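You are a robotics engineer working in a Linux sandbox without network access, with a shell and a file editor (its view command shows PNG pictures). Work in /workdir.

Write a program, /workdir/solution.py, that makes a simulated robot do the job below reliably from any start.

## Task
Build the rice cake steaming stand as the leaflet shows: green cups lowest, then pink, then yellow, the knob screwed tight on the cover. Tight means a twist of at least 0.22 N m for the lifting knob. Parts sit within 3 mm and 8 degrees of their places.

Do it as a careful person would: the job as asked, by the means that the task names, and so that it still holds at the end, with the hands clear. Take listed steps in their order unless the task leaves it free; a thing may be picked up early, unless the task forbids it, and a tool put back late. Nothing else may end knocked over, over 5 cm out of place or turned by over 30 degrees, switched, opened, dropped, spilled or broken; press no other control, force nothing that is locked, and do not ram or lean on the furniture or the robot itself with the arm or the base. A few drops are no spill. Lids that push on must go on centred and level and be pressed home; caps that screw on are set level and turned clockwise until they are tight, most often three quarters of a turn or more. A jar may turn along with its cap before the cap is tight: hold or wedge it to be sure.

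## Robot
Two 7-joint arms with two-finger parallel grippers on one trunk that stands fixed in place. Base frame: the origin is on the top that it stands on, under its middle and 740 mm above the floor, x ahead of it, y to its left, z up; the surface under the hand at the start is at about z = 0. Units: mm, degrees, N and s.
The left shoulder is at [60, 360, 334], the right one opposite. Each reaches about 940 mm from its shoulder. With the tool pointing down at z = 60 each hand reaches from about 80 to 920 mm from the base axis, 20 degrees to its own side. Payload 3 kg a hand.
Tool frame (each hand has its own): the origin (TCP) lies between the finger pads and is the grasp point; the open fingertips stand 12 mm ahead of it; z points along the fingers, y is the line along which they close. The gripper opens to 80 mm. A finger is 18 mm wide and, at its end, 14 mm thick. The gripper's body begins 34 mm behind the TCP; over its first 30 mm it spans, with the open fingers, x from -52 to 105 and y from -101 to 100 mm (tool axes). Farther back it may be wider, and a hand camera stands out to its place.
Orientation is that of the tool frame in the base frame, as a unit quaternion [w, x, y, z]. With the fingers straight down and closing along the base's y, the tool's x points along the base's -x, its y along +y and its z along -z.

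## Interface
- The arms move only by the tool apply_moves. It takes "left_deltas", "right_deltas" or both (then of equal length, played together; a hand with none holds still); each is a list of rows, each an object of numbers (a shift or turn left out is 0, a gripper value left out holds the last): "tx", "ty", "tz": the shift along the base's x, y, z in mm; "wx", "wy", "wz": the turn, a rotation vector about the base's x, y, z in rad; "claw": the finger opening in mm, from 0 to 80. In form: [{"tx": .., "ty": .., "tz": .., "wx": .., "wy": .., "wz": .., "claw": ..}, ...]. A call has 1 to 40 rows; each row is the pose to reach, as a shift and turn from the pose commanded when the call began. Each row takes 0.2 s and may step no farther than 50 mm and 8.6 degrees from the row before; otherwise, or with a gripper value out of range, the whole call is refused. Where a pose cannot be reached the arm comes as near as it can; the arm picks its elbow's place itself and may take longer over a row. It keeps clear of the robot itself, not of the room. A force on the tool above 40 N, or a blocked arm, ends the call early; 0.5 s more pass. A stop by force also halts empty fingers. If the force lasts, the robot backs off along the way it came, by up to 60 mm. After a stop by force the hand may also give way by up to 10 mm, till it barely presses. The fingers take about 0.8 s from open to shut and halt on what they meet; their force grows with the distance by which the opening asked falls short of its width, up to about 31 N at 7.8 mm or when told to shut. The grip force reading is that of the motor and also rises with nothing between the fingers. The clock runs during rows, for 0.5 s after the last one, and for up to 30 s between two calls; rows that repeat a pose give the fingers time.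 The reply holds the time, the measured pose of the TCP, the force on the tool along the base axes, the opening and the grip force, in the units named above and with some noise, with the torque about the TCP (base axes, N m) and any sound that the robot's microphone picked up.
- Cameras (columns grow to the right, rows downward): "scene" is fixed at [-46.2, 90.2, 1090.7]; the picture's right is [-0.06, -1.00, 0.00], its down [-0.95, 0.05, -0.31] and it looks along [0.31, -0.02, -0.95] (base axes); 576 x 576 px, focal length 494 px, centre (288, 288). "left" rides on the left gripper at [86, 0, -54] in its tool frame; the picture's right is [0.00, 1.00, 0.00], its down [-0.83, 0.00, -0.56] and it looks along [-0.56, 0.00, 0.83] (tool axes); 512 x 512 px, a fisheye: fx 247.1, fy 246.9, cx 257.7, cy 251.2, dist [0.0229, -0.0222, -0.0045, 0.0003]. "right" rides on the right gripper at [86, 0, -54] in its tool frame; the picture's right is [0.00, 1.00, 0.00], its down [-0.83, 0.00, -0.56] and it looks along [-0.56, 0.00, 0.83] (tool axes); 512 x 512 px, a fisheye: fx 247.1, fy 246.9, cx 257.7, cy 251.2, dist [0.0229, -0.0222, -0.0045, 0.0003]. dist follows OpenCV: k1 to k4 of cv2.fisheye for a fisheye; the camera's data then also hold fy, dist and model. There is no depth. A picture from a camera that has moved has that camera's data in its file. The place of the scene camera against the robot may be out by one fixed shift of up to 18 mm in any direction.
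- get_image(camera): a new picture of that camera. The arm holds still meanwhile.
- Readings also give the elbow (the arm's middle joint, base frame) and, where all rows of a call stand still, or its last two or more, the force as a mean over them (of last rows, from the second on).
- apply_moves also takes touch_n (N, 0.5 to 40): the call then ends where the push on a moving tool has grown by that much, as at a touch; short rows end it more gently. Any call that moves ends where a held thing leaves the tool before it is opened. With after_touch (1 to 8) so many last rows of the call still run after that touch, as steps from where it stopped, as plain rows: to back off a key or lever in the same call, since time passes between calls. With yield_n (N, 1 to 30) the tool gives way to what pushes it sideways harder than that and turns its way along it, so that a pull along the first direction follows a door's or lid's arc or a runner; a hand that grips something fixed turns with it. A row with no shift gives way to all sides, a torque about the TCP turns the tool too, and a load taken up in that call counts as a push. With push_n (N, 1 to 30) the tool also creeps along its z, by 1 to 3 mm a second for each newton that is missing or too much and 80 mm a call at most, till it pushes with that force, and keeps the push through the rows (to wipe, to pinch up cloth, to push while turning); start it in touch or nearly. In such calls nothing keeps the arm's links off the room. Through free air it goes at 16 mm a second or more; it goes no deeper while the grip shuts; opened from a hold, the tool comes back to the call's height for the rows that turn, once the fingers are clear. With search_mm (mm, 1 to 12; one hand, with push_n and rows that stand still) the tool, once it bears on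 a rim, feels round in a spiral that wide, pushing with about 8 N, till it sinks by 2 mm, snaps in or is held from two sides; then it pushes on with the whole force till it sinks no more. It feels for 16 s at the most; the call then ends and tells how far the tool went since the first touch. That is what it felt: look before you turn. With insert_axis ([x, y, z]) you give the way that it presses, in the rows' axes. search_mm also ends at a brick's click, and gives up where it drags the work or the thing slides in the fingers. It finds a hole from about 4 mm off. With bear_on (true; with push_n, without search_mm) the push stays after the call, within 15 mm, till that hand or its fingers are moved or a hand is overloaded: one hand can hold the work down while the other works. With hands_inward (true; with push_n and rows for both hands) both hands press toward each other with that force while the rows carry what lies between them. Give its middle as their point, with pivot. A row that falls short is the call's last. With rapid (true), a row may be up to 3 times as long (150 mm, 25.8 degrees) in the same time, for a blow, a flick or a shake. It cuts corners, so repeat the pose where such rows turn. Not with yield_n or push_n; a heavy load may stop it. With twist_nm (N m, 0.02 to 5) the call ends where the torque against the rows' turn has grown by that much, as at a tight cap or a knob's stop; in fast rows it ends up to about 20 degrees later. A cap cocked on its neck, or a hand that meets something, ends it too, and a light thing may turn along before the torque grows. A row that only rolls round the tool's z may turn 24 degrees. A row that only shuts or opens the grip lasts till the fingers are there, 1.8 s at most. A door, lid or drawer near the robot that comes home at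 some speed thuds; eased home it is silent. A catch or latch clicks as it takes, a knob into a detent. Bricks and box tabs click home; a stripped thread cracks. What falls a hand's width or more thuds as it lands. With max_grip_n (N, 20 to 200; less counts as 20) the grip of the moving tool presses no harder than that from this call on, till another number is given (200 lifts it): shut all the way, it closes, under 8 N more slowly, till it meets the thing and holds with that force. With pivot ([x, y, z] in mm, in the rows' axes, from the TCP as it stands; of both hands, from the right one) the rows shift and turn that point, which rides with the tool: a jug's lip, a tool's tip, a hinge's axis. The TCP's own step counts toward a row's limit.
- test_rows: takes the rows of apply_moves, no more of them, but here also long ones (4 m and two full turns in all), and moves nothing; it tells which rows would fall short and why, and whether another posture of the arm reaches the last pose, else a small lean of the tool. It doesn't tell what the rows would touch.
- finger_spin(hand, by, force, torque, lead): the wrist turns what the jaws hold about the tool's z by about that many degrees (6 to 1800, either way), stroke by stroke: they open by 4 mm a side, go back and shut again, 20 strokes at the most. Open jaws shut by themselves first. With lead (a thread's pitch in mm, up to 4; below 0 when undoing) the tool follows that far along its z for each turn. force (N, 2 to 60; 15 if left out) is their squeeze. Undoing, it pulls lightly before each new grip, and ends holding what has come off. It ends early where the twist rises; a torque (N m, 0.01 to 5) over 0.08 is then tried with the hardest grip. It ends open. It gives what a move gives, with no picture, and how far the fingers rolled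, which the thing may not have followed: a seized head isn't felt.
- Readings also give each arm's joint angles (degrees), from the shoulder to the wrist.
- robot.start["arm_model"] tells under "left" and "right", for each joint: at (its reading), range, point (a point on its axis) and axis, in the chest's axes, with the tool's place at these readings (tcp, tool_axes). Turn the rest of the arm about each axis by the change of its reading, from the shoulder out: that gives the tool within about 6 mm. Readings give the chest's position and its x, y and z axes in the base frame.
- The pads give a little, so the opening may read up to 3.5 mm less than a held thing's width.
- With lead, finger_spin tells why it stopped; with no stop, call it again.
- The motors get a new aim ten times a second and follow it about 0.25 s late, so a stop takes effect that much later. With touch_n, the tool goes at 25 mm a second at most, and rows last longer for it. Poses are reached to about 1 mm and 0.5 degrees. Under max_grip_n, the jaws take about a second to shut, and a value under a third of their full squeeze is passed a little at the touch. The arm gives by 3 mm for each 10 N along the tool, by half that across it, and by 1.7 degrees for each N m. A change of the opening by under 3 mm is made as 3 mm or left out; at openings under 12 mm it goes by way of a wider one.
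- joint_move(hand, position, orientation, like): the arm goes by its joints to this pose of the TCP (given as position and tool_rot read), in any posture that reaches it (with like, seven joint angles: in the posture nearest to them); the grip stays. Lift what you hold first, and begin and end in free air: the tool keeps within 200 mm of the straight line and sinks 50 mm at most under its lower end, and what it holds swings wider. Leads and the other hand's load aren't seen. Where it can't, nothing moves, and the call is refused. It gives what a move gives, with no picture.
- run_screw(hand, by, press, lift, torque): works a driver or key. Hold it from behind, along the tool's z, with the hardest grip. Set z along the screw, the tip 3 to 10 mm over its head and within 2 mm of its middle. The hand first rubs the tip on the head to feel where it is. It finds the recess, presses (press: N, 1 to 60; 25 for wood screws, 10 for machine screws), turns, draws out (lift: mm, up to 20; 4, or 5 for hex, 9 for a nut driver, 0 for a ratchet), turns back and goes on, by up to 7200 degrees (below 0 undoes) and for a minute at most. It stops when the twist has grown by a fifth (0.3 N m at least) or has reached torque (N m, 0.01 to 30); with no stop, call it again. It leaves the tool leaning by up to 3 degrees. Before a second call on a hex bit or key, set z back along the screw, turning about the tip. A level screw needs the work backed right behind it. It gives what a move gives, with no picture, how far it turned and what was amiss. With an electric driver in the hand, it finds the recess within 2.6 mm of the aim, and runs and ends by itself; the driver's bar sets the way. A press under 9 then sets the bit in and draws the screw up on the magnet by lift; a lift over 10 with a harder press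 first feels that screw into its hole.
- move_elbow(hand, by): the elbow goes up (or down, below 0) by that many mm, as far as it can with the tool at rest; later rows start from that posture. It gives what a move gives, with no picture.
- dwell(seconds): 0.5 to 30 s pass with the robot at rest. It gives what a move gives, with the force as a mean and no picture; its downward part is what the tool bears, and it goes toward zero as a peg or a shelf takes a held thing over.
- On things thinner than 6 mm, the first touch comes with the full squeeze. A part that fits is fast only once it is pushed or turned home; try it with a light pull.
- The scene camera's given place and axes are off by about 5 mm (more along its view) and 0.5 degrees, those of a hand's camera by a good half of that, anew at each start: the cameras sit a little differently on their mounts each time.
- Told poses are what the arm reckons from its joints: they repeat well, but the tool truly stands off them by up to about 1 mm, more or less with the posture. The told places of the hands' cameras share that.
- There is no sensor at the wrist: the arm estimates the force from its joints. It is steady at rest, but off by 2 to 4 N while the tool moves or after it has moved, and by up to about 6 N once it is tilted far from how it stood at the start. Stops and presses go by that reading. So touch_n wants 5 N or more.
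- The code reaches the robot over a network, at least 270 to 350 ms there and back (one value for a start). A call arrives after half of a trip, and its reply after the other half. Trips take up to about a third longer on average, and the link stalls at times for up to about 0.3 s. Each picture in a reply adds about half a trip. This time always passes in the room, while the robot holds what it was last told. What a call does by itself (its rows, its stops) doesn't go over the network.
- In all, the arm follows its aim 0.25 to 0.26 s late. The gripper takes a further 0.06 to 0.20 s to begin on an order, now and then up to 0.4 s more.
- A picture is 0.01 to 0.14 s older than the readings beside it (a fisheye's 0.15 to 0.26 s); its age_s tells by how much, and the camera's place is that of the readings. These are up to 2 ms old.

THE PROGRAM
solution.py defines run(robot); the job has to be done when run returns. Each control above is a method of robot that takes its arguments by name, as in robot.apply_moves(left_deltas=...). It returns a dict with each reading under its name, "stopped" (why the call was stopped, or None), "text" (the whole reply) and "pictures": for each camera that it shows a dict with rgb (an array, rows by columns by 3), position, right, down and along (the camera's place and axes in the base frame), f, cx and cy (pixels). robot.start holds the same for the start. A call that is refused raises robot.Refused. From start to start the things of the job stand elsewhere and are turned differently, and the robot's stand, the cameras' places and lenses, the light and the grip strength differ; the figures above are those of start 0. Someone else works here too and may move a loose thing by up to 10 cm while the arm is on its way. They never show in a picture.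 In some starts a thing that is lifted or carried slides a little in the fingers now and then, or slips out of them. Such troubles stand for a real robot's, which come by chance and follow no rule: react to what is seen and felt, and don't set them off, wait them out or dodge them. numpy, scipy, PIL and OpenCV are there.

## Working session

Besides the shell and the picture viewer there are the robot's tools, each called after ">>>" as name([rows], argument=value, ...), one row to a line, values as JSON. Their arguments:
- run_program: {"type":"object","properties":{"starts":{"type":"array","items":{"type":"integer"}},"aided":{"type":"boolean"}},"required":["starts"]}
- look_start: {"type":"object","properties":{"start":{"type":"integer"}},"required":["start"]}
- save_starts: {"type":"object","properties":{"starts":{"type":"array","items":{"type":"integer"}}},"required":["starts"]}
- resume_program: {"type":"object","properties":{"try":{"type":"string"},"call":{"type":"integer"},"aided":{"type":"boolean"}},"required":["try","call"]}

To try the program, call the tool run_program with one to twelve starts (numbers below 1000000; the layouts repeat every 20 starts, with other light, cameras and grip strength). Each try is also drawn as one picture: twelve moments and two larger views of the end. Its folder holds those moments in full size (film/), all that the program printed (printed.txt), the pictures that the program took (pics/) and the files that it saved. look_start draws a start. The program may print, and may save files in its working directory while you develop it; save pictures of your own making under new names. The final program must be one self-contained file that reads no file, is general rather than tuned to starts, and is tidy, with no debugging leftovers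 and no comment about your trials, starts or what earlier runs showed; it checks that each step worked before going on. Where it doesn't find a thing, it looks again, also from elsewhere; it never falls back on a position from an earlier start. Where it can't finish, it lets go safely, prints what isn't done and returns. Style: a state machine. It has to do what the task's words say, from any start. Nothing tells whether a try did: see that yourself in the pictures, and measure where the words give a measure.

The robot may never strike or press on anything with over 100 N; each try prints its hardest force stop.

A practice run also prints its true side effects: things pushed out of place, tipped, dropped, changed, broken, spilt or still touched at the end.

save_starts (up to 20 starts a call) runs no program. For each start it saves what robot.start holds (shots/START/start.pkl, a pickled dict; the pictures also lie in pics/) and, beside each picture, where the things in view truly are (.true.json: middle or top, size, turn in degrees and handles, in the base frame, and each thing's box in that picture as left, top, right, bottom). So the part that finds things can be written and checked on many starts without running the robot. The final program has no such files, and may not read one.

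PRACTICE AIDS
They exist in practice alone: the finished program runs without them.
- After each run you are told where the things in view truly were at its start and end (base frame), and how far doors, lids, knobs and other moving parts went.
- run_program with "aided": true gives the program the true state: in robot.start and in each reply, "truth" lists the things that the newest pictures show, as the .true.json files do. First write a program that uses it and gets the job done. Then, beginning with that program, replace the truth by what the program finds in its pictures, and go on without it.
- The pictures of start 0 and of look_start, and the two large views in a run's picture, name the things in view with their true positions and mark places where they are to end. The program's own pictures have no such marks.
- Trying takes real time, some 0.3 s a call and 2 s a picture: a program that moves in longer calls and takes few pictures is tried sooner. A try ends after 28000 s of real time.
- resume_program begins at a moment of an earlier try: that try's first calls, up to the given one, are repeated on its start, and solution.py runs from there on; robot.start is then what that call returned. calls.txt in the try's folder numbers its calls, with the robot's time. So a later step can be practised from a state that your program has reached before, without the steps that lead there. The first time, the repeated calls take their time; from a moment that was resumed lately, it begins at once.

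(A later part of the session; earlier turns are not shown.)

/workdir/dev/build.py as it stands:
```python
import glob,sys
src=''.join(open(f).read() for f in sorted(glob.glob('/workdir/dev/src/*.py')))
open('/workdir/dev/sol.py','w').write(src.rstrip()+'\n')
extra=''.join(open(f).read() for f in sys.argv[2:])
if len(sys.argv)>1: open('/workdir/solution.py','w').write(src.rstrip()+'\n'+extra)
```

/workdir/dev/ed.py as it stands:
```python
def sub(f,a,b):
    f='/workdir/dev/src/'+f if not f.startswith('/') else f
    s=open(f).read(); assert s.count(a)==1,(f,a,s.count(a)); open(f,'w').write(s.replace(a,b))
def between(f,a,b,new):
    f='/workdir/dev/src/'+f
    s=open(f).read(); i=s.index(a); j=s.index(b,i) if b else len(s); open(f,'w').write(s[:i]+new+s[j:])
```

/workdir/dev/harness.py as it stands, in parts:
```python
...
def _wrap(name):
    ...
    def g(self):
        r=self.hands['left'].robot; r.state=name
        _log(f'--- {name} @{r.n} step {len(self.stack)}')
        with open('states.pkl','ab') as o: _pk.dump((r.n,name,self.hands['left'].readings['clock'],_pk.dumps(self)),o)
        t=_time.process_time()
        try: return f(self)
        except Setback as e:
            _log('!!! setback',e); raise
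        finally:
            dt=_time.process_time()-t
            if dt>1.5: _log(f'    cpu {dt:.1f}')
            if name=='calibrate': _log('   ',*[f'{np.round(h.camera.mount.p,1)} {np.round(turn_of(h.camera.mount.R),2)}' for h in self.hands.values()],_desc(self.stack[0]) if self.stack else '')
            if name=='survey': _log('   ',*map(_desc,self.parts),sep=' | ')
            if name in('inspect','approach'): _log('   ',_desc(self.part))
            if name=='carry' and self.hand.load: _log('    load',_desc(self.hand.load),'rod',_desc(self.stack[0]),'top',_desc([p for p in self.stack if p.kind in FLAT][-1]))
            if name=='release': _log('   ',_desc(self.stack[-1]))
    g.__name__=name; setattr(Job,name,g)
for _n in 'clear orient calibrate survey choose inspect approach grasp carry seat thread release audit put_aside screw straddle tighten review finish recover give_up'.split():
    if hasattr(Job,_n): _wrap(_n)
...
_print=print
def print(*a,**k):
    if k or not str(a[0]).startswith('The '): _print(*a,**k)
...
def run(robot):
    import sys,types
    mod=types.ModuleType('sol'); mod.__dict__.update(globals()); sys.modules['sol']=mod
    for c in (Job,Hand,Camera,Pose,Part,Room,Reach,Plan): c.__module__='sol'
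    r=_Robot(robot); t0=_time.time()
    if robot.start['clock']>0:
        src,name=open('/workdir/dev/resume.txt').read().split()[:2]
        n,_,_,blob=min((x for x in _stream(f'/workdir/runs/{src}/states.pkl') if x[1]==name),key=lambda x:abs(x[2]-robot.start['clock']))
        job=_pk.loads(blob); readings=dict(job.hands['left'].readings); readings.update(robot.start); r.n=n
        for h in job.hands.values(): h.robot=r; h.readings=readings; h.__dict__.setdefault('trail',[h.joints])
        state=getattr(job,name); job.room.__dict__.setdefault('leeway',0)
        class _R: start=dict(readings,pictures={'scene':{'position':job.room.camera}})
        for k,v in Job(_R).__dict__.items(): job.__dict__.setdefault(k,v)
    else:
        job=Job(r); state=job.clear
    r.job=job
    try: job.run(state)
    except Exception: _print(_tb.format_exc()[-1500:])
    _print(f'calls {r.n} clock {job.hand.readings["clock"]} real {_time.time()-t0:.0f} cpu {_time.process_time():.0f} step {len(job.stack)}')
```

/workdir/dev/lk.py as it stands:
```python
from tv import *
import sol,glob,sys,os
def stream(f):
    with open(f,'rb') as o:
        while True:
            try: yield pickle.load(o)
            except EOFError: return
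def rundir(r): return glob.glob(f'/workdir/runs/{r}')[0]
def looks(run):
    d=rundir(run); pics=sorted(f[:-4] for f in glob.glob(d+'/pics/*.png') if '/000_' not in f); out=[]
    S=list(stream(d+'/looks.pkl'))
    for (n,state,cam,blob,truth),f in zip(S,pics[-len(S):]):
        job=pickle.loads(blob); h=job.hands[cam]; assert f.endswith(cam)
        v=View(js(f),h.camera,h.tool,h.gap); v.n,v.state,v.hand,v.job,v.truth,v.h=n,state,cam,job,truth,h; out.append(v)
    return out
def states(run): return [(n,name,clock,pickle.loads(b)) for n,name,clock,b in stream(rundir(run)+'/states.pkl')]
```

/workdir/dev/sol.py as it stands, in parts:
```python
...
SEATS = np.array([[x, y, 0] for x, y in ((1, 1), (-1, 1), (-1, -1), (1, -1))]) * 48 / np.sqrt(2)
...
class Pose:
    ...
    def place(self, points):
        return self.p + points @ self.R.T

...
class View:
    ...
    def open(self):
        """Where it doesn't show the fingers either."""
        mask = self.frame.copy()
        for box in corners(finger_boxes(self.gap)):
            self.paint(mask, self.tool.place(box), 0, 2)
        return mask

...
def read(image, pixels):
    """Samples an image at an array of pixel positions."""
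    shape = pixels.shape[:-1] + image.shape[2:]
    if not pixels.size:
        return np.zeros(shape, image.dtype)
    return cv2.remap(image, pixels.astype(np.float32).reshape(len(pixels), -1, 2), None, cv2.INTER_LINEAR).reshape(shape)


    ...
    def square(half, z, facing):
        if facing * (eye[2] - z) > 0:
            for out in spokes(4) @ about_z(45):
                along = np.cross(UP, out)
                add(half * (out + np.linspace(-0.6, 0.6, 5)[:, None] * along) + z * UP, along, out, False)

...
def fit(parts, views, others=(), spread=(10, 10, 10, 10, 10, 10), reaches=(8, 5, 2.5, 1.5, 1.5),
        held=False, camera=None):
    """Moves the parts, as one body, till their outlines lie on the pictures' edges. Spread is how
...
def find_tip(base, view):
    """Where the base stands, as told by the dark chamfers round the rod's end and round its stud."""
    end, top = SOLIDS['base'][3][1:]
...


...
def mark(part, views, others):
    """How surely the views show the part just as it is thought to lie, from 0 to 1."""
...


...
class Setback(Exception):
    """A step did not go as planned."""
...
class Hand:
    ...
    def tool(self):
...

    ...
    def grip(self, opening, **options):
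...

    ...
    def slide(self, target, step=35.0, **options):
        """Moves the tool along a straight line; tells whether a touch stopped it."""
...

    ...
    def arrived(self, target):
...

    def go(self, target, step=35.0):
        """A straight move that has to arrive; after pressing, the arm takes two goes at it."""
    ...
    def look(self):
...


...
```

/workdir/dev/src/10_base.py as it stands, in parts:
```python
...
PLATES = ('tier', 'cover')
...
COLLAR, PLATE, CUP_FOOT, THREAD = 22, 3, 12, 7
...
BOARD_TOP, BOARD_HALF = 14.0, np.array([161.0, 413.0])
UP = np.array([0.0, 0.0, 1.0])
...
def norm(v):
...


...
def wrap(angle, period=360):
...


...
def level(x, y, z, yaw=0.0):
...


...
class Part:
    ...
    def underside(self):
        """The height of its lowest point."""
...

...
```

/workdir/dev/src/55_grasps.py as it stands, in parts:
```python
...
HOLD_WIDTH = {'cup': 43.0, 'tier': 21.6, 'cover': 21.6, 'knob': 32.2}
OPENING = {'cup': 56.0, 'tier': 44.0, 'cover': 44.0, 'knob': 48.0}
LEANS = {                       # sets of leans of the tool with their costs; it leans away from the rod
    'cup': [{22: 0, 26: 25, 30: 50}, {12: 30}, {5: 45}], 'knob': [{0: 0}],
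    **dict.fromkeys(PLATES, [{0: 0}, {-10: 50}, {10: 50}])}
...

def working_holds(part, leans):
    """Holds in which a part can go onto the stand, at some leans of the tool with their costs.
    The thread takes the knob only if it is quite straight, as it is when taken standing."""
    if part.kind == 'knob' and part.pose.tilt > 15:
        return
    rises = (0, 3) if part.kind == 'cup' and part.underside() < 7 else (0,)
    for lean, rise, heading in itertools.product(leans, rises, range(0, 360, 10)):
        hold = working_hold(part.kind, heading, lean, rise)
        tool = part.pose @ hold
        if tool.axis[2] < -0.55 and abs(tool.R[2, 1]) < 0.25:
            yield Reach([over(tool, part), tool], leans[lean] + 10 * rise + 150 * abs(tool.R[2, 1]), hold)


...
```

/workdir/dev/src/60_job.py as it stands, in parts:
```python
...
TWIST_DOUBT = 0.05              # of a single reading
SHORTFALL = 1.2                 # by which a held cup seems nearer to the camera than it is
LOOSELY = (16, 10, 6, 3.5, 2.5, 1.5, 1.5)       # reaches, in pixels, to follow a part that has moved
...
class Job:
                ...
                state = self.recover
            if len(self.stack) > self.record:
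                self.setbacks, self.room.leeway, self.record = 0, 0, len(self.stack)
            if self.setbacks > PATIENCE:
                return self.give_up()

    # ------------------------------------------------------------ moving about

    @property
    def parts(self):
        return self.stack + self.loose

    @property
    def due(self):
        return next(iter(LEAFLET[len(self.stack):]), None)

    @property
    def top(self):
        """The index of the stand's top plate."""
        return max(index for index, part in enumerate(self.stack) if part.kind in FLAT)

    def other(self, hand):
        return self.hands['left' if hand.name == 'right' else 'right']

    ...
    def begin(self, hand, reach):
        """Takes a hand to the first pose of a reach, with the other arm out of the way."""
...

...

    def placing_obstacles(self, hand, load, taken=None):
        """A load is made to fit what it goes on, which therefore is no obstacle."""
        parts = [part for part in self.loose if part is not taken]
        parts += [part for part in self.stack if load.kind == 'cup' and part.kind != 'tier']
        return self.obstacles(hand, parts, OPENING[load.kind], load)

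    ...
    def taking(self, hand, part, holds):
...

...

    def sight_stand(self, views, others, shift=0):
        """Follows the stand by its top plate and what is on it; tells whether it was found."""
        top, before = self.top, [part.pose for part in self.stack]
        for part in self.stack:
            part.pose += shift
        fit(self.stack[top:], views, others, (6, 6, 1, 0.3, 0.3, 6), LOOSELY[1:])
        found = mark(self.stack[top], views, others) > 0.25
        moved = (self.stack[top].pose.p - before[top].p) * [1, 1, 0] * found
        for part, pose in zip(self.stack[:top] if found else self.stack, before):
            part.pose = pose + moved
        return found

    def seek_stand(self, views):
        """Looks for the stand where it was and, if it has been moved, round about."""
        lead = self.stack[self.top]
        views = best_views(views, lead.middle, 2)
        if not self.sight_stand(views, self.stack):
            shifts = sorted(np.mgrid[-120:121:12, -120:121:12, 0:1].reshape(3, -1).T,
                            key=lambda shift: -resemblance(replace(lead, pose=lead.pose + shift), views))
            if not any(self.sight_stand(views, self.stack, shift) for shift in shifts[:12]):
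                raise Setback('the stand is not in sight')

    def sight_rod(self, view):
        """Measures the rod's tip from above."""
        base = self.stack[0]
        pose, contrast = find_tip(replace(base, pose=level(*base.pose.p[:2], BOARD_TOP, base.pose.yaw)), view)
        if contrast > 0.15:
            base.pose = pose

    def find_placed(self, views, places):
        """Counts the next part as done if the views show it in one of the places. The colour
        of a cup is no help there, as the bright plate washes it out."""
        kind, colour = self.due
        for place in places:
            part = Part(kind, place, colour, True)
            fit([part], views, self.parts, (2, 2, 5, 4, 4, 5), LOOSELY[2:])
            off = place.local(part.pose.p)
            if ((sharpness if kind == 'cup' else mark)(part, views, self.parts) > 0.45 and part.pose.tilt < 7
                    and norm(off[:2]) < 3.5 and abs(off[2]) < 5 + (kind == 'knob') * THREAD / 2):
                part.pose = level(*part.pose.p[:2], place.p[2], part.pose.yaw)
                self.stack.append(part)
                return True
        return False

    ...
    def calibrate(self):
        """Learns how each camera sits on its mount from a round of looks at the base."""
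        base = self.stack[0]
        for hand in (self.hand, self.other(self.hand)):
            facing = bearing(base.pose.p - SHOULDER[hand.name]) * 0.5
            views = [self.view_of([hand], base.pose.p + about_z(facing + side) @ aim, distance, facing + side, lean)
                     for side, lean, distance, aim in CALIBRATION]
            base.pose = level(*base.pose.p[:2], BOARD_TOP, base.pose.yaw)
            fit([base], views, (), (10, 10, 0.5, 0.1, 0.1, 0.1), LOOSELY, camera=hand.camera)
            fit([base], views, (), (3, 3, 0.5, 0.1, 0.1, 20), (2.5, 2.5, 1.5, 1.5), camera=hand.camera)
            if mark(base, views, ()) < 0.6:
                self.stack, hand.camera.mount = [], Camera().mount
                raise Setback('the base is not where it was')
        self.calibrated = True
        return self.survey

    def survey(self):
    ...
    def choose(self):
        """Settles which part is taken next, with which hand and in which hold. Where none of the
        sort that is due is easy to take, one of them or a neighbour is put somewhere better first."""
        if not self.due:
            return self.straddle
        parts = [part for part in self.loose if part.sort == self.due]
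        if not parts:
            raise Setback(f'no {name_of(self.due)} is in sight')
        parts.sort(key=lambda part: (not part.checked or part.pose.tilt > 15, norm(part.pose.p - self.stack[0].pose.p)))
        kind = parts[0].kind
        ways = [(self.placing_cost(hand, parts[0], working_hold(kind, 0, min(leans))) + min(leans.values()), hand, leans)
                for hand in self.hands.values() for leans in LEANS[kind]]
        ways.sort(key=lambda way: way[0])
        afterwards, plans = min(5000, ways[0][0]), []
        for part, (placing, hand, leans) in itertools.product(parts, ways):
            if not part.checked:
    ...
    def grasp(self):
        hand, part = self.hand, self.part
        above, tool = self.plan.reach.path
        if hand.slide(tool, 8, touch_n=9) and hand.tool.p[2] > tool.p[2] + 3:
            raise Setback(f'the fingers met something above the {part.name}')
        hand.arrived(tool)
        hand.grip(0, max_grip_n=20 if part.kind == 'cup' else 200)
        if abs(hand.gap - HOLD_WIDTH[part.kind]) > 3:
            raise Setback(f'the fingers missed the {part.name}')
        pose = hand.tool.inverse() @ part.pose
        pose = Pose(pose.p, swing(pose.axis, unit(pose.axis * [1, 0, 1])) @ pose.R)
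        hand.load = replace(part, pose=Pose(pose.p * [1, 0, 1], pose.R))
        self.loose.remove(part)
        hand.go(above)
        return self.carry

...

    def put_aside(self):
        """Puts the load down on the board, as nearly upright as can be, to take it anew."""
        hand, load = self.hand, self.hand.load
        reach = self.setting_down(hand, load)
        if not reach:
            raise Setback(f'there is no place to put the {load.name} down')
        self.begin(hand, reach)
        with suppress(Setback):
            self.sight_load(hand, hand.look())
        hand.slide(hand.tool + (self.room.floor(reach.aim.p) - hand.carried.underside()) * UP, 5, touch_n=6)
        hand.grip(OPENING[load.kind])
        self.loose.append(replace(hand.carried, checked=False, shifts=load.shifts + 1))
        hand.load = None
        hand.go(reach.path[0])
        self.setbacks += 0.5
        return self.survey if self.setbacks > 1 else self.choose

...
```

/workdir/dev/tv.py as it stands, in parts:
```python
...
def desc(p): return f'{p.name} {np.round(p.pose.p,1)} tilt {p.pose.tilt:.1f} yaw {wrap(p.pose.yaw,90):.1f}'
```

```bash
cd /workdir/dev; cat > /tmp/e.py <<'E'
from ed import *
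J='60_job.py'
sub(J,'''SHORTFALL = 1.2 ''','''SKEW, PLAY = 1.5, 9             # how far a tier may be turned on the rod, and how far it can be
SHORTFALL = 1.2 ''')
between(J,'    def sight_stand','    def seek_stand','''    def sight_stand(self, views, others, shift=0):
        """Follows the stand by its top plate and what is on it; tells whether it was found.
        A tier may have turned on the rod."""
        top, before, trials = self.top, [part.pose for part in self.stack], []
        turns = self.stack[top].kind == 'tier'
        for angle in (0, -6, 6) if turns else (0,):
            for part, pose in zip(self.stack[top:], before[top:]):
                part.pose = swivel(pose, before[top].p, angle) + shift
            fit(self.stack[top:], views, others, (6, 6, 1, 0.3, 0.3, 6 if turns else 0.01), LOOSELY[1:])
            trials.append((mark(self.stack[top], views, others) - 0.02 * (angle != 0), [x.pose for x in self.stack]))
        sureness, poses = max(trials, key=lambda trial: trial[0])
        moved, found = (poses[top].p - before[top].p) * [1, 1, 0], sureness > 0.25
        for index, part in enumerate(self.stack):
            part.pose = poses[index] if found and index >= top else before[index] + moved * found
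        return found

''')
between(J,'    def sight_rod','    def find_placed','''    def sight_rod(self, view):
        """Measures the rod's tip from above. That tells its turn only roughly."""
        base = self.stack[0]
        pose, contrast = find_tip(replace(base, pose=level(*base.pose.p[:2], BOARD_TOP, base.pose.yaw)), view)
        if contrast > 0.15:
            base.pose = pose if abs(wrap(pose.yaw - base.pose.yaw, 90)) > 5 else level(*pose.p, base.pose.yaw)

''')
sub(J,'fit([part], views, self.parts, (2, 2, 5, 4, 4, 5), LOOSELY[2:])','fit([part], views, self.stack, (2, 2, 5, 4, 4, 5), LOOSELY[2:])')
sub(J,'''(part, views, self.parts) > 0.45 and part.pose.tilt < 7
                    and norm(off[:2]) < 3.5 and abs(off[2]) < 5 + (kind == 'knob') * THREAD / 2):''','''(part, views, self.stack) > 0.45 and part.pose.tilt < 7
                    and norm(off[:2]) < 3.5 and abs(off[2]) < (5 if kind in PLATES else 8.5)):''')
sub(J,'''        base = self.stack[0]
        for hand in (self.hand, self.other(self.hand)):
            facing''','''        base, yaws = self.stack[0], []
        for hand in (self.hand, self.other(self.hand)):
            facing''')
sub(J,'''                raise Setback('the base is not where it was')
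''','''                raise Setback('the base is not where it was')
            yaws.append(base.pose.yaw)
        base.pose = level(*base.pose.p, yaws[0] + wrap(yaws[1] - yaws[0], 90) / 2)
''')
sub(J,'''    def other(self, hand):''','''    @property
    def skew(self):
        """How far the top plate is turned on the rod."""
        return wrap(self.stack[self.top].pose.yaw - self.stack[0].pose.yaw, 90)

    def other(self, hand):''')
sub(J,'''            return self.straddle
''','''            return self.straddle
        if len(self.stack) == self.top + 5 and SKEW < abs(self.skew) < PLAY and self.stack[self.top].shifts < 4:
            return self.square
''')
sub(J,'''    def put_aside(self):''','''    def square(self):
        """Turns a full tier square to the rod by one of its cups, so that all are in their places."""
        tier, skew = self.stack[self.top], self.skew
        tier.shifts += 1
        takings = [(self.taking(hand, cup, working_holds(cup, LEANS['cup'][0], (5,))), hand, cup)
                   for hand in self.hands.values() for cup in self.stack[-4:]]
        reach, hand, cup = min(takings, key=lambda taking: taking[0].cost if taking[0] else np.inf)
        if not reach:
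            raise Setback('no cup on the tier can be reached')
        self.begin(hand, reach)
        hand.grip(OPENING['cup'])
        if not self.sight_stand([hand.look()], self.parts):
            raise Setback('the stand is not where it was')
        self.pinch(cup, cup.pose @ reach.aim)
        hand.slide(swivel(hand.tool, tier.pose.p, -skew), 1, touch_n=6)
        hand.grip(OPENING['cup'])
        hand.go(hand.tool + 45 * UP)
        for part in self.stack[-5:]:
            part.pose = swivel(part.pose, tier.pose.p, -skew)
        return self.audit

    def put_aside(self):''')
sub(J,'''        if hand.slide(tool, 8, touch_n=9) and hand.tool.p[2] > tool.p[2] + 3:
            raise Setback(f'the fingers met something above the {part.name}')
        hand.arrived(tool)
        hand.grip(0, max_grip_n=20 if part.kind == 'cup' else 200)
        if abs(hand.gap - HOLD_WIDTH[part.kind]) > 3:
            raise Setback(f'the fingers missed the {part.name}')
''','''        self.pinch(part, tool)
''')
sub(J,'''    def placing_obstacles(self''','''    def pinch(self, part, tool):
        """Lowers the open fingers round a part and shuts them on it."""
        hand = self.hand
        if hand.slide(tool, 8, touch_n=9) and hand.tool.p[2] > tool.p[2] + 3:
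            raise Setback(f'the fingers met something above the {part.name}')
        hand.arrived(tool)
        hand.grip(0, max_grip_n=20 if part.kind == 'cup' else 200)
        if abs(hand.gap - HOLD_WIDTH[part.kind]) > 3:
            raise Setback(f'the fingers missed the {part.name}')

    def placing_obstacles(self''')
G='55_grasps.py'
sub(G,'def working_holds(part, leans):','def working_holds(part, leans, rises=(0,)):')
sub(G,'''    rises = (0, 3) if part.kind == 'cup' and part.underside() < 7 else (0,)
''','''    if part.kind == 'cup' and part.underside() < 7:
        rises = (0, 3)
''')
E
PYTHONPATH=. python3 /tmp/e.py; sed -n 75,189p src/10_base.py | grep -v '^$'
```

```text
def bearing(v):
    return np.degrees(np.arctan2(v[1], v[0]))
def wrap(angle, period=360):
    return (angle + period / 2) % period - period / 2
def spokes(count):
    """Level unit vectors, evenly spread."""
    a = (np.arange(count) + 0.5) * 2 * np.pi / count
    return np.c_[np.cos(a), np.sin(a), 0 * a]
@dataclass(eq=False)
class Pose:
    p: np.ndarray
    R: np.ndarray
    def __matmul__(self, other):
        return Pose(self.p + self.R @ other.p, self.R @ other.R)
    def __add__(self, shift):
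        return Pose(self.p + shift, self.R)
    def inverse(self):
        return Pose(-self.p @ self.R, self.R.T)
    def place(self, points):
        return self.p + points @ self.R.T
    def local(self, points):
        return (points - self.p) @ self.R
    @property
    def axis(self):
        return self.R[:, 2]
    @property
    def tilt(self):
        return np.degrees(np.arccos(np.clip(self.R[2, 2], -1, 1)))
    @property
    def yaw(self):
        return bearing((swing(self.axis, UP) @ self.R)[:, 0])
def level(x, y, z, yaw=0.0):
    return Pose(np.array([x, y, z], float), about_z(yaw))
def name_of(sort):
    return ' '.join(sort[::-1]).strip()
@dataclass(eq=False)
class Part:
    """A piece of the kit; its pose has the origin under its middle and z along its axis."""
    kind: str
    pose: Pose
    colour: str = ''
    checked: bool = False       # whether it is certain which way up it lies
    shifts: int = 0             # how often it has been put aside
    @property
    def sort(self):
        return self.kind, self.colour
    @property
    def name(self):
        return name_of(self.sort)
    @property
    def middle(self):
        return self.pose.p + self.pose.axis * HEIGHT[self.kind] / 2
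    def skin(self, spacing):
        """Points on the part's surface, in its own axes."""
        rings = []
        for radius, low, high in SOLIDS[self.kind]:
            radii = np.arange(radius, 0, -1.5 * spacing) if radius > 20 else [radius]
            heights = np.linspace(low, high, 2 + int((high - low) / spacing))
            for r, z in {*((radius, z) for z in heights), *((r, high) for r in radii)}:
                rings.append(r * spokes(max(6, int(6.3 * r / spacing))) + z * UP)
        return np.concatenate(rings)
    def underside(self):
        """The height of its lowest point."""
        slope = np.sin(np.radians(self.pose.tilt))
        return min(self.pose.p[2] + z * self.pose.axis[2] - radius * slope
                   for radius, *ends in SOLIDS[self.kind] for z in ends)
    def hides(self, points, eye, margin=0.0, own=False):
        """Tells for each point whether the part lies between it and the eye. Points of its own
        are not hidden by the cylinder that they belong to."""
        start = self.pose.local(points)
        way = self.pose.local(eye) - start
        rise = np.where(np.abs(way[:, 2]) < 1e-6, 1e-6, way[:, 2])
        nearest = -(start[:, :2] * way[:, :2]).sum(1) / ((way[:, :2] ** 2).sum(1) + 1e-9)
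        hidden = np.zeros(len(points), bool)
        for radius, low, high in SOLIDS[self.kind]:
            a, b = (low - margin - start[:, 2]) / rise, (high + margin - start[:, 2]) / rise
            a, b = np.maximum(np.minimum(a, b), 0), np.minimum(np.maximum(a, b), 1)
            at = start[:, :2] + np.clip(nearest, a, b)[:, None] * way[:, :2]
            within = (norm(start[:, :2]) < radius + 0.1) & (np.abs(2 * start[:, 2] - low - high) < high - low + 0.2)
            hidden |= (a < b) & (norm(at) < radius + margin) & ~(own & within)
        return hidden
def apart(a, b):
    """The room between two parts, seen from above."""
    return norm((a.middle - b.middle)[:2]) - WIDTH[a.kind] - WIDTH[b.kind]
```

```bash
cd /workdir/dev; cat > /tmp/e.py <<'E'
from ed import *
sub('10_base.py','''def name_of(sort):''','''def swivel(pose, centre, angle):
    """A pose turned about the upright through a point."""
    return level(*centre, angle) @ (pose + -centre)


def name_of(sort):''')
sub('10_base.py','# how often it has been put aside','# how often it has been put aside or set right')
H='/workdir/dev/harness.py'
sub(H,"release audit put_aside","release audit square put_aside")
sub(H,"job.room.__dict__.setdefault('leeway',0)","job.room.__dict__.setdefault('leeway',0); job.room.__dict__.setdefault('camera',job.room.__dict__.get('tripod'))")
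sub(H,"            if name=='release':","            if name=='audit': _print(f'audit {len(self.stack)} skew {self.skew:.1f}',[np.round((c.pose.p-self.stack[0].pose.p)[:2],1).tolist() for c in self.stack[-4:]])\n            if name=='release':")
sub(H,"    r.job=job\n","""    r.job=job
    if robot.start['clock']>0:
        w=open('/workdir/dev/resume.txt').read().split()[2:]
        if w: exec(' '.join(w),dict(globals(),job=job))
""")
E
PYTHONPATH=. python3 /tmp/e.py; python3 build.py x harness.py; for r in 033_start33 031_start28 033_start37 033_start36; do echo $r $(./lg $r | grep -e '--- audit'); done; cat > /tmp/y.py <<'E'
from lk import *
for v in looks('033_start33'):
    if v.n in(244,249):
        j=v.job; t=time.time(); print(j.sight_stand([v],j.parts+([v.h.carried] if v.h.load else [])),desc(j.stack[j.top]),time.time()-t)
E
sed -i '1a import time' /tmp/y.py; PYTHONPATH=.:$PYTHONPATH python3 /tmp/y.py
```

```text
033_start33 --- audit @207 step 6 --- audit @370 step 11 --- audit @463 step 16
031_start28 --- audit @142 step 6 --- audit @263 step 11 --- audit @360 step 16
033_start37 --- audit @145 step 6 --- audit @243 step 11 --- audit @409 step 16
033_start36 --- audit @172 step 6 --- audit @293 step 11 --- audit @447 step 16
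True tier [305.2  49.8  79.6] tilt 0.0 yaw -7.1 0.10741972923278809
True tier [304.8  49.4  80. ] tilt 0.0 yaw -5.0 0.09259676933288574
```

```bash
cd /workdir/dev; echo "031_start28 audit Job.approach=Job.inspect=lambda s:None" > resume.txt; sed -n 141,143p ../runs/031_start28/calls.txt | cut -c1-160
```

```text
141 261.9 s apply_moves
142 262.3 s get_image
143 264.4 s joint_move
```

>>> resume_program(try="031_start28", call=142, aided=true)

```text
start 28: the program ran to its end; ended at 367 s after 54 calls; force stops 0; side effects: none; picture: runs/037_start28/film.png
truly, at the start (base frame, mm): steaming tier middle [295.0, 287.0, 36.0], turned -90.0 degrees; green cake cup middle [467.0, -507.0, 15.0], turned -29.0 degrees; green cake cup middle [228.0, -176.0, 29.0], turned 12.0 degrees; green cake cup middle [455.0, -341.0, 29.0], turned -90.0 degrees; green cake cup middle [308.0, -400.0, 29.0], turned -123.0 degrees; steaming tier middle [546.0, 272.0, 34.0], turned 171.0 degrees; pink cake cup middle [464.0, -163.0, 29.0], turned -45.0 degrees; pink cake cup middle [192.0, -400.0, 15.0], turned -17.0 degrees; pink cake cup middle [380.0, -458.0, 29.0], turned 38.0 degrees; pink cake cup middle [488.0, -255.0, 29.0], turned -122.0 degrees; steaming tier middle [295.0, 118.0, 36.0], turned -90.0 degrees; yellow cake cup middle [250.0, -330.0, 29.0], turned 108.0 degrees; yellow cake cup middle [389.0, -378.0, 29.0], turned 36.0 degrees; yellow cake cup middle [348.0, -208.0, 29.0], turned -179.0 degrees; yellow cake cup middle [386.0, -289.0, 29.0], turned 96.0 degrees; drip cover middle [517.0, 90.0, 25.0], turned -86.0 degrees
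truly, at the end (base frame, mm): steaming tier middle [295.0, 287.0, 36.0], turned -90.0 degrees; green cake cup middle [272.0, -17.0, 42.0], turned 169.0 degrees; green cake cup middle [272.0, -84.0, 42.0], turned -127.0 degrees; green cake cup middle [338.0, -86.0, 42.0], turned -107.0 degrees; green cake cup middle [339.0, -17.0, 42.0], turned 176.0 degrees; steaming tier middle [546.0, 272.0, 34.0], turned 171.0 degrees; pink cake cup middle [464.0, -163.0, 29.0], turned -45.0 degrees; pink cake cup middle [192.0, -400.0, 15.0], turned -17.0 degrees; pink cake cup middle [380.0, -458.0, 29.0], turned 37.0 degrees; pink cake cup middle [488.0, -255.0, 29.0], turned -122.0 degrees; steaming tier middle [305.0, -50.0, 58.0], turned -90.0 degrees; yellow cake cup middle [250.0, -330.0, 29.0], turned 108.0 degrees; yellow cake cup middle [389.0, -378.0, 29.0], turned 36.0 degrees; yellow cake cup middle [348.0, -208.0, 29.0], turned -179.0 degrees; yellow cake cup middle [386.0, -289.0, 29.0], turned 96.0 degrees; drip cover middle [517.0, 90.0, 25.0], turned -86.0 degrees
audit 6 skew 7.3 [[-30.7, -36.4], [36.8, -30.8], [-36.7, 30.2], [29.9, 37.1]]
audit 6 skew 3.1 [[-33.1, -34.0], [34.8, -33.1], [-34.8, 32.9], [33.0, 33.9]]
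audit 6 skew 2.9 [[-33.3, -34.1], [34.6, -33.8], [-34.5, 33.0], [32.5, 33.6]]
audit 6 skew 1.3 [[-33.8, -33.3], [33.1, -34.6], [-33.3, 33.7], [34.1, 33.3]]
calls 196 clock 366.1 real 132 cpu 10 step 6
```

```bash
cd /workdir/dev; cat > /tmp/e.py <<'E'
from ed import *
J='60_job.py'
sub(J,'''SHORTFALL = 1.2 ''','''SLACK = 2.4                     # of a cup in its seat, as a turn of the tier
SHORTFALL = 1.2 ''')
sub(J,'swivel(hand.tool, tier.pose.p, -skew), 1','swivel(hand.tool, tier.pose.p, -skew - SLACK * np.sign(skew)), 1')
E
PYTHONPATH=. python3 /tmp/e.py; python3 build.py x harness.py; W=170 ./lg 037_start28 | grep -A14 -m1 -e '--- square'; cat > /tmp/hook.py <<'E'
import sys
goals=[0,3,-3,2,-2,0,-4,0]
Job=type(job); _ch=Job.choose
def choose(s):
    if abs(s.skew)<=1.5 or s.stack[s.top].shifts>3:
        if not goals: return None
        s.stack[0].pose=level(*s.stack[0].pose.p,goals.pop(0)); s.stack[s.top].shifts=0; _print('goal',s.stack[0].pose.yaw)
        return s.choose
    return _ch(s)
Job.choose=choose
job.stack[0].pose=level(*job.stack[0].pose.p,0)
E
echo "031_start28 audit exec(open('/tmp/hook.py').read())" > resume.txt
```

```text
--- square @146 step 6
147 274s joint l [34,16,28,119,-9,62,-32] -> [315.5,-97.4,189.4] [34,16,28,119,-9,62,-32] g 55.7 F [-2.9,2.1,-0.6] T 0.02 head pan,tilt: [-4.7,61.3]
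148 276s joint l [35,13,29,121,-9,53,-71] -> [313.4,-124.9,213.0] [34,13,30,122,-9,53,-71] g 55.7 F [-1.0,0.9,-0.5] T -0.03 head pan,tilt: [-4.7,61.3]
149 278s joint l [26,-5,14,134,5,50,-74] -> [434.1,34.4,272.2] [20,-5,20,134,5,50,-74] g 55.7 F [-1.5,1.6,-0.2] T 0.09 head pan,tilt: [-4.7,61.3]
150 281s joint l [5,15,44,145,29,23,-109] -> [334.1,-12.4,106.5] [4,16,45,145,29,23,-109] g 55.7 F [-0.5,2.0,0.5] T -0.06 head pan,tilt: [-4.7,61.3]
151 282s apply l {'claw': 56.0} -> [334.1,-12.3,106.4] [4,16,45,145,29,23,-109] g 55.7 F [-0.5,1.9,0.5] T -0.05 head pan,tilt: [-4.7,61.3]
152 look left
153 286s apply l {'tx': 0.51,'ty': 0.28,'tz': -47.42} -> [334.8,-12.4,58.9] [8,25,40,144,24,16,-108] g 55.7 F [-3.9,0.2,0.8] T 0.2 head pan,tilt: [-4.7,61.3]
154 287s apply l {'claw': 0.0} -> [334.9,-12.3,59.0] [8,25,40,144,24,16,-108] g 42.4 F [-4.1,0.2,0.9] T 0.19 head pan,tilt: [-4.7,61.3]
155 290s apply l {'tx': 4.44,'ty': -4.17,'wz': -0.13} -> [339.1,-16.3,59.2] [9,26,38,142,20,20,-111] g 42.4 F [-4.1,2.5,-0.4] T 0.18 head pan,tilt: [-4.7,61.3]
156 291s apply l {'claw': 56.0} -> [339.1,-16.3,59.1] [9,26,38,142,20,20,-111] g 56.4 F [-4.3,2.5,-0.5] T 0.16 head pan,tilt: [-4.7,61.3]
157 292s apply l {'tz': 45.0} -> [339.1,-16.0,103.9] [5,18,43,143,23,26,-112] g 56.4 F [-1.9,0.7,-1.5] T 0.07 head pan,tilt: [-4.7,61.3]
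    cpu 2.4
--- audit @157 step 6
158 294s joint l [9,3,32,137,12,41,-96] -> [427.0,21.5,201.9] [5,4,36,136,11,41,-96] g 56.4 F [-1.4,1.5,-1.0] T -0.02 head pan,tilt: [-4.7,61.3]
```

>>> resume_program(try="031_start28", call=142)

```text
start 28: the program ran to its end; ended at 685 s after 227 calls; force stops 0; side effects: none; picture: runs/038_start28/film.png
truly, at the start (base frame, mm): steaming tier middle [295.0, 287.0, 36.0], turned -90.0 degrees; green cake cup middle [467.0, -507.0, 15.0], turned -29.0 degrees; green cake cup middle [228.0, -176.0, 29.0], turned 12.0 degrees; green cake cup middle [455.0, -341.0, 29.0], turned -90.0 degrees; green cake cup middle [308.0, -400.0, 29.0], turned -123.0 degrees; steaming tier middle [546.0, 272.0, 34.0], turned 171.0 degrees; pink cake cup middle [464.0, -163.0, 29.0], turned -45.0 degrees; pink cake cup middle [192.0, -400.0, 15.0], turned -17.0 degrees; pink cake cup middle [380.0, -458.0, 29.0], turned 38.0 degrees; pink cake cup middle [488.0, -255.0, 29.0], turned -122.0 degrees; steaming tier middle [295.0, 118.0, 36.0], turned -90.0 degrees; yellow cake cup middle [250.0, -330.0, 29.0], turned 108.0 degrees; yellow cake cup middle [389.0, -378.0, 29.0], turned 36.0 degrees; yellow cake cup middle [348.0, -208.0, 29.0], turned -179.0 degrees; yellow cake cup middle [386.0, -289.0, 29.0], turned 96.0 degrees; drip cover middle [517.0, 90.0, 25.0], turned -86.0 degrees
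truly, at the end (base frame, mm): steaming tier middle [295.0, 287.0, 36.0], turned -90.0 degrees; green cake cup middle [272.0, -16.0, 42.0], turned 168.0 degrees; green cake cup middle [271.0, -82.0, 42.0], turned -128.0 degrees; green cake cup middle [336.0, -85.0, 42.0], turned -106.0 degrees; green cake cup middle [339.0, -18.0, 42.0], turned 173.0 degrees; steaming tier middle [546.0, 272.0, 34.0], turned 171.0 degrees; pink cake cup middle [464.0, -163.0, 29.0], turned -45.0 degrees; pink cake cup middle [192.0, -400.0, 15.0], turned -17.0 degrees; pink cake cup middle [380.0, -458.0, 29.0], turned 38.0 degrees; pink cake cup middle [488.0, -255.0, 29.0], turned -122.0 degrees; steaming tier middle [305.0, -50.0, 58.0], turned -92.0 degrees; yellow cake cup middle [250.0, -330.0, 29.0], turned 108.0 degrees; yellow cake cup middle [389.0, -378.0, 29.0], turned 36.0 degrees; yellow cake cup middle [348.0, -208.0, 29.0], turned -179.0 degrees; yellow cake cup middle [386.0, -289.0, 29.0], turned 96.0 degrees; drip cover middle [517.0, 90.0, 25.0], turned -86.0 degrees
audit 6 skew 5.1 [[-30.6, -36.5], [36.9, -30.7], [-36.6, 30.2], [30.0, 36.9]]
audit 6 skew 2.2 [[-32.5, -34.8], [35.5, -32.3], [-35.5, 32.3], [32.3, 34.6]]
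audit 6 skew 0.1 [[-33.8, -33.7], [34.0, -33.9], [-34.5, 33.6], [33.7, 33.2]]
goal 0.0
goal 3.0000000000000004
audit 6 skew 2.6 [[-30.6, -36.9], [36.8, -31.7], [-36.2, 30.1], [30.3, 36.4]]
audit 6 skew 1.2 [[-31.3, -35.9], [36.4, -31.5], [-36.2, 31.1], [30.8, 34.9]]
goal -3.0000000000000004
audit 6 skew -1.4 [[-36.0, -30.9], [31.0, -36.8], [-31.1, 36.0], [35.8, 31.0]]
goal 2.0
audit 6 skew 0.3 [[-32.8, -35.1], [34.7, -32.4], [-34.8, 31.8], [32.7, 33.7]]
goal -2.0
audit 6 skew -2.0 [[-35.7, -31.4], [30.4, -36.3], [-31.0, 35.5], [36.2, 30.6]]
audit 6 skew 0.1 [[-35.2, -32.7], [32.3, -34.5], [-32.2, 34.4], [35.2, 31.0]]
goal 0.0
audit 6 skew 2.0 [[-32.9, -34.9], [34.4, -32.4], [-34.3, 32.0], [32.9, 33.6]]
audit 6 skew -0.8 [[-33.6, -33.3], [32.9, -34.4], [-32.7, 33.8], [34.4, 32.7]]
goal -4.0
audit 6 skew -2.4 [[-36.8, -29.9], [28.9, -37.5], [-29.2, 36.8], [37.3, 29.2]]
audit 6 skew 1.3 [[-35.5, -32.2], [31.6, -35.3], [-31.6, 34.9], [35.7, 30.3]]
goal 0.0
audit 6 skew 2.9 [[-32.3, -35.4], [34.5, -32.2], [-34.8, 31.7], [32.7, 33.9]]
audit 6 skew -1.4 [[-34.5, -32.7], [31.4, -35.0], [-32.3, 34.2], [34.5, 32.2]]
calls 369 clock 684.4 real 577 cpu 41 step 6
```

```bash
cd /workdir/dev; cat > /tmp/e.py <<'E'
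from ed import *
J='60_job.py'
between(J,'SKEW, PLAY =','SHORTFALL = 1.2','''ASTRAY = 2.0                    # from its place, beyond which a seated cup is set right
PLAY, SLACK = 9, 2.2            # turns of a tier: on the rod, and about a cup that is held still
''')
sub(J,'''    def other(self, hand):''','''    def astray(self, cup):
        """The shift from its place of a cup on the top tier."""
        places = level(*self.stack[self.top].pose.p, self.stack[0].pose.yaw).place(SEATS)
        return min((cup.pose.p - places) * [1, 1, 0], key=norm)

    def other(self, hand):''')
sub(J,'''        if len(self.stack) == self.top + 5 and SKEW < abs(self.skew) < PLAY and self.stack[self.top].shifts < 4:
            return self.square
''','''        plate, *cups = self.stack[self.top:]
        if (len(cups) == len(SEATS) and plate.shifts < 5 and abs(self.skew) < PLAY
                and any(norm(self.astray(cup)) > ASTRAY for cup in cups)):
            return self.square
''')
between(J,'    def square(self):','    def put_aside','''    def square(self):
        """Draws a cup of a full tier to its place, and a little beyond and back: that also turns
        the tier square to the rod."""
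        (tier, *cups), way = self.stack[self.top:], -np.sign(self.skew)
        tier.shifts += 1
        takings = [(self.taking(hand, cup, working_holds(cup, LEANS['cup'][0], (5,))), hand, cup)
                   for hand in self.hands.values() for cup in cups]
        reach, hand, cup = min(takings, key=lambda taking: (
            taking[0].cost - 100 * norm(self.astray(taking[2])) if taking[0] else np.inf))
        if not reach:
            raise Setback('no cup on the tier can be reached')
        self.begin(hand, reach)
        hand.grip(OPENING['cup'])
        if not self.sight_stand([hand.look()], self.parts):
            raise Setback('the stand is not where it was')
        tool = cup.pose @ reach.aim
        self.pinch(cup, tool)
        tool += -self.astray(cup)
        hand.slide(swivel(tool, tier.pose.p, way * SLACK), 1, touch_n=6)
        hand.slide(tool, 1, touch_n=6)
        hand.grip(OPENING['cup'])
        hand.go(tool + 45 * UP)
        return self.audit

''')
sub('/workdir/dev/harness.py',"[np.round((c.pose.p-self.stack[0].pose.p)[:2],1).tolist() for c in self.stack[-4:]]","*[f'{norm(self.astray(c)):.1f}' for c in self.stack[-4:]]")
E
PYTHONPATH=. python3 /tmp/e.py; python3 build.py x harness.py; cat > /tmp/hook.py <<'E'
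import sys
goals=[3,-3,2,-2,1,-4,0]
Job=type(job); _ch=Job.choose
def choose(s):
    if max(norm(s.astray(c)) for c in s.stack[-4:])<=ASTRAY or s.stack[s.top].shifts>4:
        if not goals: return None
        s.stack[0].pose=level(*s.stack[0].pose.p,goals.pop(0)); s.stack[s.top].shifts=0; _print('goal',round(s.stack[0].pose.yaw))
        return s.choose
    return _ch(s)
Job.choose=choose
job.stack[0].pose=level(*job.stack[0].pose.p,0)
E
```

```text
(no output)
```

>>> resume_program(try="031_start28", call=142)

```text
start 28: the program ran to its end; ended at 660 s after 209 calls; force stops 0; side effects: none; picture: runs/039_start28/film.png
truly, at the start (base frame, mm): steaming tier middle [295.0, 287.0, 36.0], turned -90.0 degrees; green cake cup middle [467.0, -507.0, 15.0], turned -29.0 degrees; green cake cup middle [228.0, -176.0, 29.0], turned 12.0 degrees; green cake cup middle [455.0, -341.0, 29.0], turned -90.0 degrees; green cake cup middle [308.0, -400.0, 29.0], turned -123.0 degrees; steaming tier middle [546.0, 272.0, 34.0], turned 171.0 degrees; pink cake cup middle [464.0, -163.0, 29.0], turned -45.0 degrees; pink cake cup middle [192.0, -400.0, 15.0], turned -17.0 degrees; pink cake cup middle [380.0, -458.0, 29.0], turned 38.0 degrees; pink cake cup middle [488.0, -255.0, 29.0], turned -122.0 degrees; steaming tier middle [295.0, 118.0, 36.0], turned -90.0 degrees; yellow cake cup middle [250.0, -330.0, 29.0], turned 108.0 degrees; yellow cake cup middle [389.0, -378.0, 29.0], turned 36.0 degrees; yellow cake cup middle [348.0, -208.0, 29.0], turned -179.0 degrees; yellow cake cup middle [386.0, -289.0, 29.0], turned 96.0 degrees; drip cover middle [517.0, 90.0, 25.0], turned -86.0 degrees
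truly, at the end (base frame, mm): steaming tier middle [295.0, 287.0, 36.0], turned -90.0 degrees; green cake cup middle [270.0, -16.0, 42.0], turned 159.0 degrees; green cake cup middle [270.0, -84.0, 42.0], turned -129.0 degrees; green cake cup middle [338.0, -85.0, 42.0], turned -92.0 degrees; green cake cup middle [338.0, -17.0, 42.0], turned -175.0 degrees; steaming tier middle [546.0, 272.0, 34.0], turned 171.0 degrees; pink cake cup middle [464.0, -163.0, 29.0], turned -45.0 degrees; pink cake cup middle [192.0, -400.0, 15.0], turned -17.0 degrees; pink cake cup middle [380.0, -458.0, 29.0], turned 38.0 degrees; pink cake cup middle [488.0, -255.0, 29.0], turned -122.0 degrees; steaming tier middle [304.0, -50.0, 58.0], turned -90.0 degrees; yellow cake cup middle [250.0, -330.0, 29.0], turned 108.0 degrees; yellow cake cup middle [389.0, -378.0, 29.0], turned 36.0 degrees; yellow cake cup middle [348.0, -208.0, 29.0], turned -179.0 degrees; yellow cake cup middle [386.0, -289.0, 29.0], turned 96.0 degrees; drip cover middle [517.0, 90.0, 25.0], turned -86.0 degrees
audit 6 skew 5.2 4.4 4.9 4.3 4.9
audit 6 skew 1.2 1.6 1.7 0.9 1.4
goal 3
goal -3
audit 6 skew -0.7 0.4 0.0 1.0 0.6
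goal 2
audit 6 skew -0.8 0.4 0.3 1.0 0.9
goal -2
audit 6 skew -2.7 1.6 1.6 2.7 2.6
audit 6 skew -0.1 0.5 1.0 0.8 0.6
goal 1
audit 6 skew 2.1 2.5 2.2 1.2 2.1
audit 6 skew 0.9 1.7 0.8 0.8 1.2
goal -4
audit 6 skew 0.2 1.4 0.5 0.7 0.8
goal 0
audit 6 skew 1.3 2.5 2.1 0.8 0.9
audit 6 skew -1.9 0.5 1.1 1.8 2.1
audit 6 skew 2.3 2.3 3.4 2.2 1.8
audit 6 skew -0.9 0.6 0.4 0.3 1.1
calls 351 clock 659.7 real 519 cpu 40 step 6
```

```bash
cd /workdir/dev; cat > /tmp/e.py <<'E'
from ed import *
J='60_job.py'
sub(J,'ASTRAY = 2.0 ','ASTRAY = 2.2 ')
sub(J,"(tier, *cups), way = self.stack[self.top:], -np.sign(self.skew)","(tier, *cups), beyond = self.stack[self.top:], np.clip(-0.6 * self.skew, -SLACK, SLACK)")
sub(J,"way * SLACK","beyond")
E
PYTHONPATH=. python3 /tmp/e.py; python3 build.py x harness.py; sed -i 's/^goals=.*/goals=[3,-3,2,-2,1,-4,0,4,0]/' /tmp/hook.py; ./lg 033_start34 | grep -n -e '^---' -e setback | tail -48 | awk '{printf "%s ", $2 $3 $4}' | cut -c1-1500; echo; ./sb 033_start34 "did not catch" 16 2 | grep -v joint
```

```text
put_aside@569step survey@579step choose@593step inspect@593step choose@600step approach@600step grasp@603step carry@606step put_aside@606step survey@613step choose@627step inspect@627step choose@633step approach@633step grasp@636step carry@639step put_aside@639step survey@645step choose@657step inspect@657step choose@663step approach@663step grasp@667step carry@670step put_aside@670step survey@677step choose@690step inspect@690step choose@697step approach@697step grasp@700step carry@703step screw@707step release@714step choose@718step straddle@718step tighten@722step tighten@728step tighten@734step tighten@740step tighten@746step tighten@752step tighten@758step tighten@764step tighten@770step tighten@776step review@782step finish@787step 

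--- grasp @478 step 17
479 936s apply r {tx: -5.04,ty: -3.1,tz: -60.8} -> [451.6,194.8,34.3] [42,48,14,94,-17,40,15] g 48.4 F [0.7,-0.6,-1.1]
480 938s apply r {claw: 0.0} -> [451.7,194.6,34.3] [42,48,14,94,-17,40,15] g 34.1 F [0.6,-0.5,-1.3]
481 939s apply r {tx: 5.21,ty: 3.33,tz: 60.7} -> [457.2,198.0,94.8] [41,42,16,94,-15,45,13] g 34.1 F [0.4,-1.3,-2.2]
--- carry @481 step 17
483 look right
    load knob [-1.6,-0.3,19.4] t178.7 y42.8 rod base [304.9,0.4,14.0] t0.0 y1.0 top cover [304.8,0.2,167.5] t0.1 y-0.2
--- screw @483 step 17
484 944s apply r {tx: -60.26,ty: -70.77,tz: -1.21,wx: 0.01,wy: -0.02,wz: 0.01} -> [302.8,-1.0,232.4] [33,-13,23,148,7,42,0] g 34.1 F [2.2,-0.3,-0.8]
485 949s apply r {wz: 2.76} -> [302.7,-0.6,232.6] [50,-11,6,147,3,45,-155] g 34.1 F [2.4,-0.5,-1.6]
486 950s apply r {tx: 3.66,ty: 2.13,tz: -5.71,wx: -0.01} -> [306.5,1.0,227.5] [49,-9,6,146,2,45,-155] g 34.1 F [1.1,-1.1,0.9]
487 951s apply r {tx: -0.14,ty: 0.53,tz: -7.61} -> [306.4,2.1,220.1] [49,-8,6,146,3,43,-156] g 34.1 F [1.0,-1.5,-2.5]
488 953s apply r {tx: -0.04,ty: -0.57,tz: -8.21,wz: -0.01} -> [306.5,2.2,216.5] [49,-8,6,146,3,43,-155] g 34.1 F [1.5,-2.0,-0.4] STOP8
489 962s apply r {wz: -4.19} -> [303.4,2.2,213.2] [26,-10,31,148,5,41,84] g 33.9 F [2.4,-0.1,5.0]
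490 964s apply r {tz: 7.0} -> [302.4,1.2,217.2] [26,-10,31,148,6,42,83] g 33.9 F [0.9,-0.8,-1.0]
!!! setback the knob did not catch the thread
--- recover @490 step 17
491 966s apply r {tz: 15.75} -> [302.9,1.9,233.0] [27,-12,30,147,7,44,82] g 33.9 F [1.3,-2.1,-1.4]
--- carry @491 step 17
493 look right
    load knob [-3.1,0.1,18.6] t176.9 y38.8 rod base [304.9,0.2,14.0] t0.0 y2.8 top cover [304.9,0.4,167.2] t0.3 y-0.3
--- screw @493 step 17
494 970s apply r {tx: -90.59,ty: 14.4,tz: -1.09,wx: 0.01,wy: 0.08,wz: 0.04} -> [302.1,0.6,232.1] [29,-12,27,146,11,46,54] g 34.1 F [0.9,-2.4,-0.7]
495 977s apply r {wz: 3.7} -> [302.3,0.5,231.8] [48,-12,8,149,0,40,-149] g 34.1 F [2.3,-1.1,-2.0]
496 978s apply r {tx: 4.53,ty: 0.5,tz: -5.59} -> [306.6,1.3,226.7] [48,-11,8,149,0,39,-149] g 34.1 F [0.2,-0.7,-1.6]
497 979s apply r {tx: 0.23,ty: -0.3,tz: -7.49} -> [307.7,0.8,218.8] [48,-10,8,149,0,38,-149] g 34.1 F [1.8,-0.7,-0.1]
498 982s apply r {tx: -0.87,ty: 0.2,tz: -7.59} -> [306.6,0.8,213.7] [48,-9,8,150,0,37,-148] g 34.1 F [1.4,-2.8,-0.5] STOP10
499 991s apply r {wz: -4.19} -> [304.9,1.4,213.3] [28,-9,27,148,11,41,82] g 34.1 F [4.5,-3.5,7.2]
500 993s apply r {tz: 7.0} -> [302.8,0.8,217.3] [29,-10,27,148,12,42,81] g 34.1 F [0.5,-0.1,-0.7]
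!!! setback the knob did not catch the thread
```

>>> resume_program(try="031_start28", call=142)

```text
start 28: the program ran to its end; ended at 640 s after 197 calls; force stops 1, the hardest at 40 N; side effects: none; picture: runs/040_start28/film.png
truly, at the start (base frame, mm): steaming tier middle [295.0, 287.0, 36.0], turned -90.0 degrees; green cake cup middle [467.0, -507.0, 15.0], turned -29.0 degrees; green cake cup middle [228.0, -176.0, 29.0], turned 12.0 degrees; green cake cup middle [455.0, -341.0, 29.0], turned -90.0 degrees; green cake cup middle [308.0, -400.0, 29.0], turned -123.0 degrees; steaming tier middle [546.0, 272.0, 34.0], turned 171.0 degrees; pink cake cup middle [464.0, -163.0, 29.0], turned -45.0 degrees; pink cake cup middle [192.0, -400.0, 15.0], turned -17.0 degrees; pink cake cup middle [380.0, -458.0, 29.0], turned 38.0 degrees; pink cake cup middle [488.0, -255.0, 29.0], turned -122.0 degrees; steaming tier middle [295.0, 118.0, 36.0], turned -90.0 degrees; yellow cake cup middle [250.0, -330.0, 29.0], turned 108.0 degrees; yellow cake cup middle [389.0, -378.0, 29.0], turned 36.0 degrees; yellow cake cup middle [348.0, -208.0, 29.0], turned -179.0 degrees; yellow cake cup middle [386.0, -289.0, 29.0], turned 96.0 degrees; drip cover middle [517.0, 90.0, 25.0], turned -86.0 degrees
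truly, at the end (base frame, mm): steaming tier middle [295.0, 287.0, 36.0], turned -90.0 degrees; green cake cup middle [273.0, -15.0, 42.0], turned 144.0 degrees; green cake cup middle [270.0, -84.0, 42.0], turned -142.0 degrees; green cake cup middle [339.0, -86.0, 42.0], turned -86.0 degrees; green cake cup middle [339.0, -16.0, 42.0], turned -168.0 degrees; steaming tier middle [546.0, 272.0, 34.0], turned 171.0 degrees; pink cake cup middle [464.0, -163.0, 29.0], turned -45.0 degrees; pink cake cup middle [192.0, -400.0, 15.0], turned -17.0 degrees; pink cake cup middle [380.0, -458.0, 29.0], turned 37.0 degrees; pink cake cup middle [488.0, -255.0, 29.0], turned -122.0 degrees; steaming tier middle [305.0, -50.0, 58.0], turned -91.0 degrees; yellow cake cup middle [250.0, -330.0, 29.0], turned 108.0 degrees; yellow cake cup middle [389.0, -378.0, 29.0], turned 36.0 degrees; yellow cake cup middle [348.0, -208.0, 29.0], turned -179.0 degrees; yellow cake cup middle [386.0, -289.0, 29.0], turned 96.0 degrees; drip cover middle [517.0, 90.0, 25.0], turned -86.0 degrees
audit 6 skew 5.2 4.5 4.7 4.3 4.9
audit 6 skew -1.9 1.2 1.4 2.1 1.1
goal 3
audit 6 skew 0.5 0.6 1.1 0.4 1.1
goal -3
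audit 6 skew -1.3 0.9 0.6 1.3 1.0
goal 2
audit 6 skew 1.9 2.0 2.0 1.3 1.5
goal -2
audit 6 skew -1.0 0.7 0.4 1.2 1.4
goal 1
audit 6 skew -0.6 0.6 0.4 0.8 0.4
goal -4
audit 6 skew -1.2 0.9 1.2 1.2 0.8
goal 0
audit 6 skew -2.2 1.7 2.1 2.1 2.1
goal 4
audit 6 skew -2.8 2.2 2.7 2.8 0.8
audit 6 skew -0.2 0.5 0.6 0.7 1.7
goal 0
audit 6 skew -1.5 1.2 1.3 1.9 0.6
calls 339 clock 639.0 real 505 cpu 35 step 6
```

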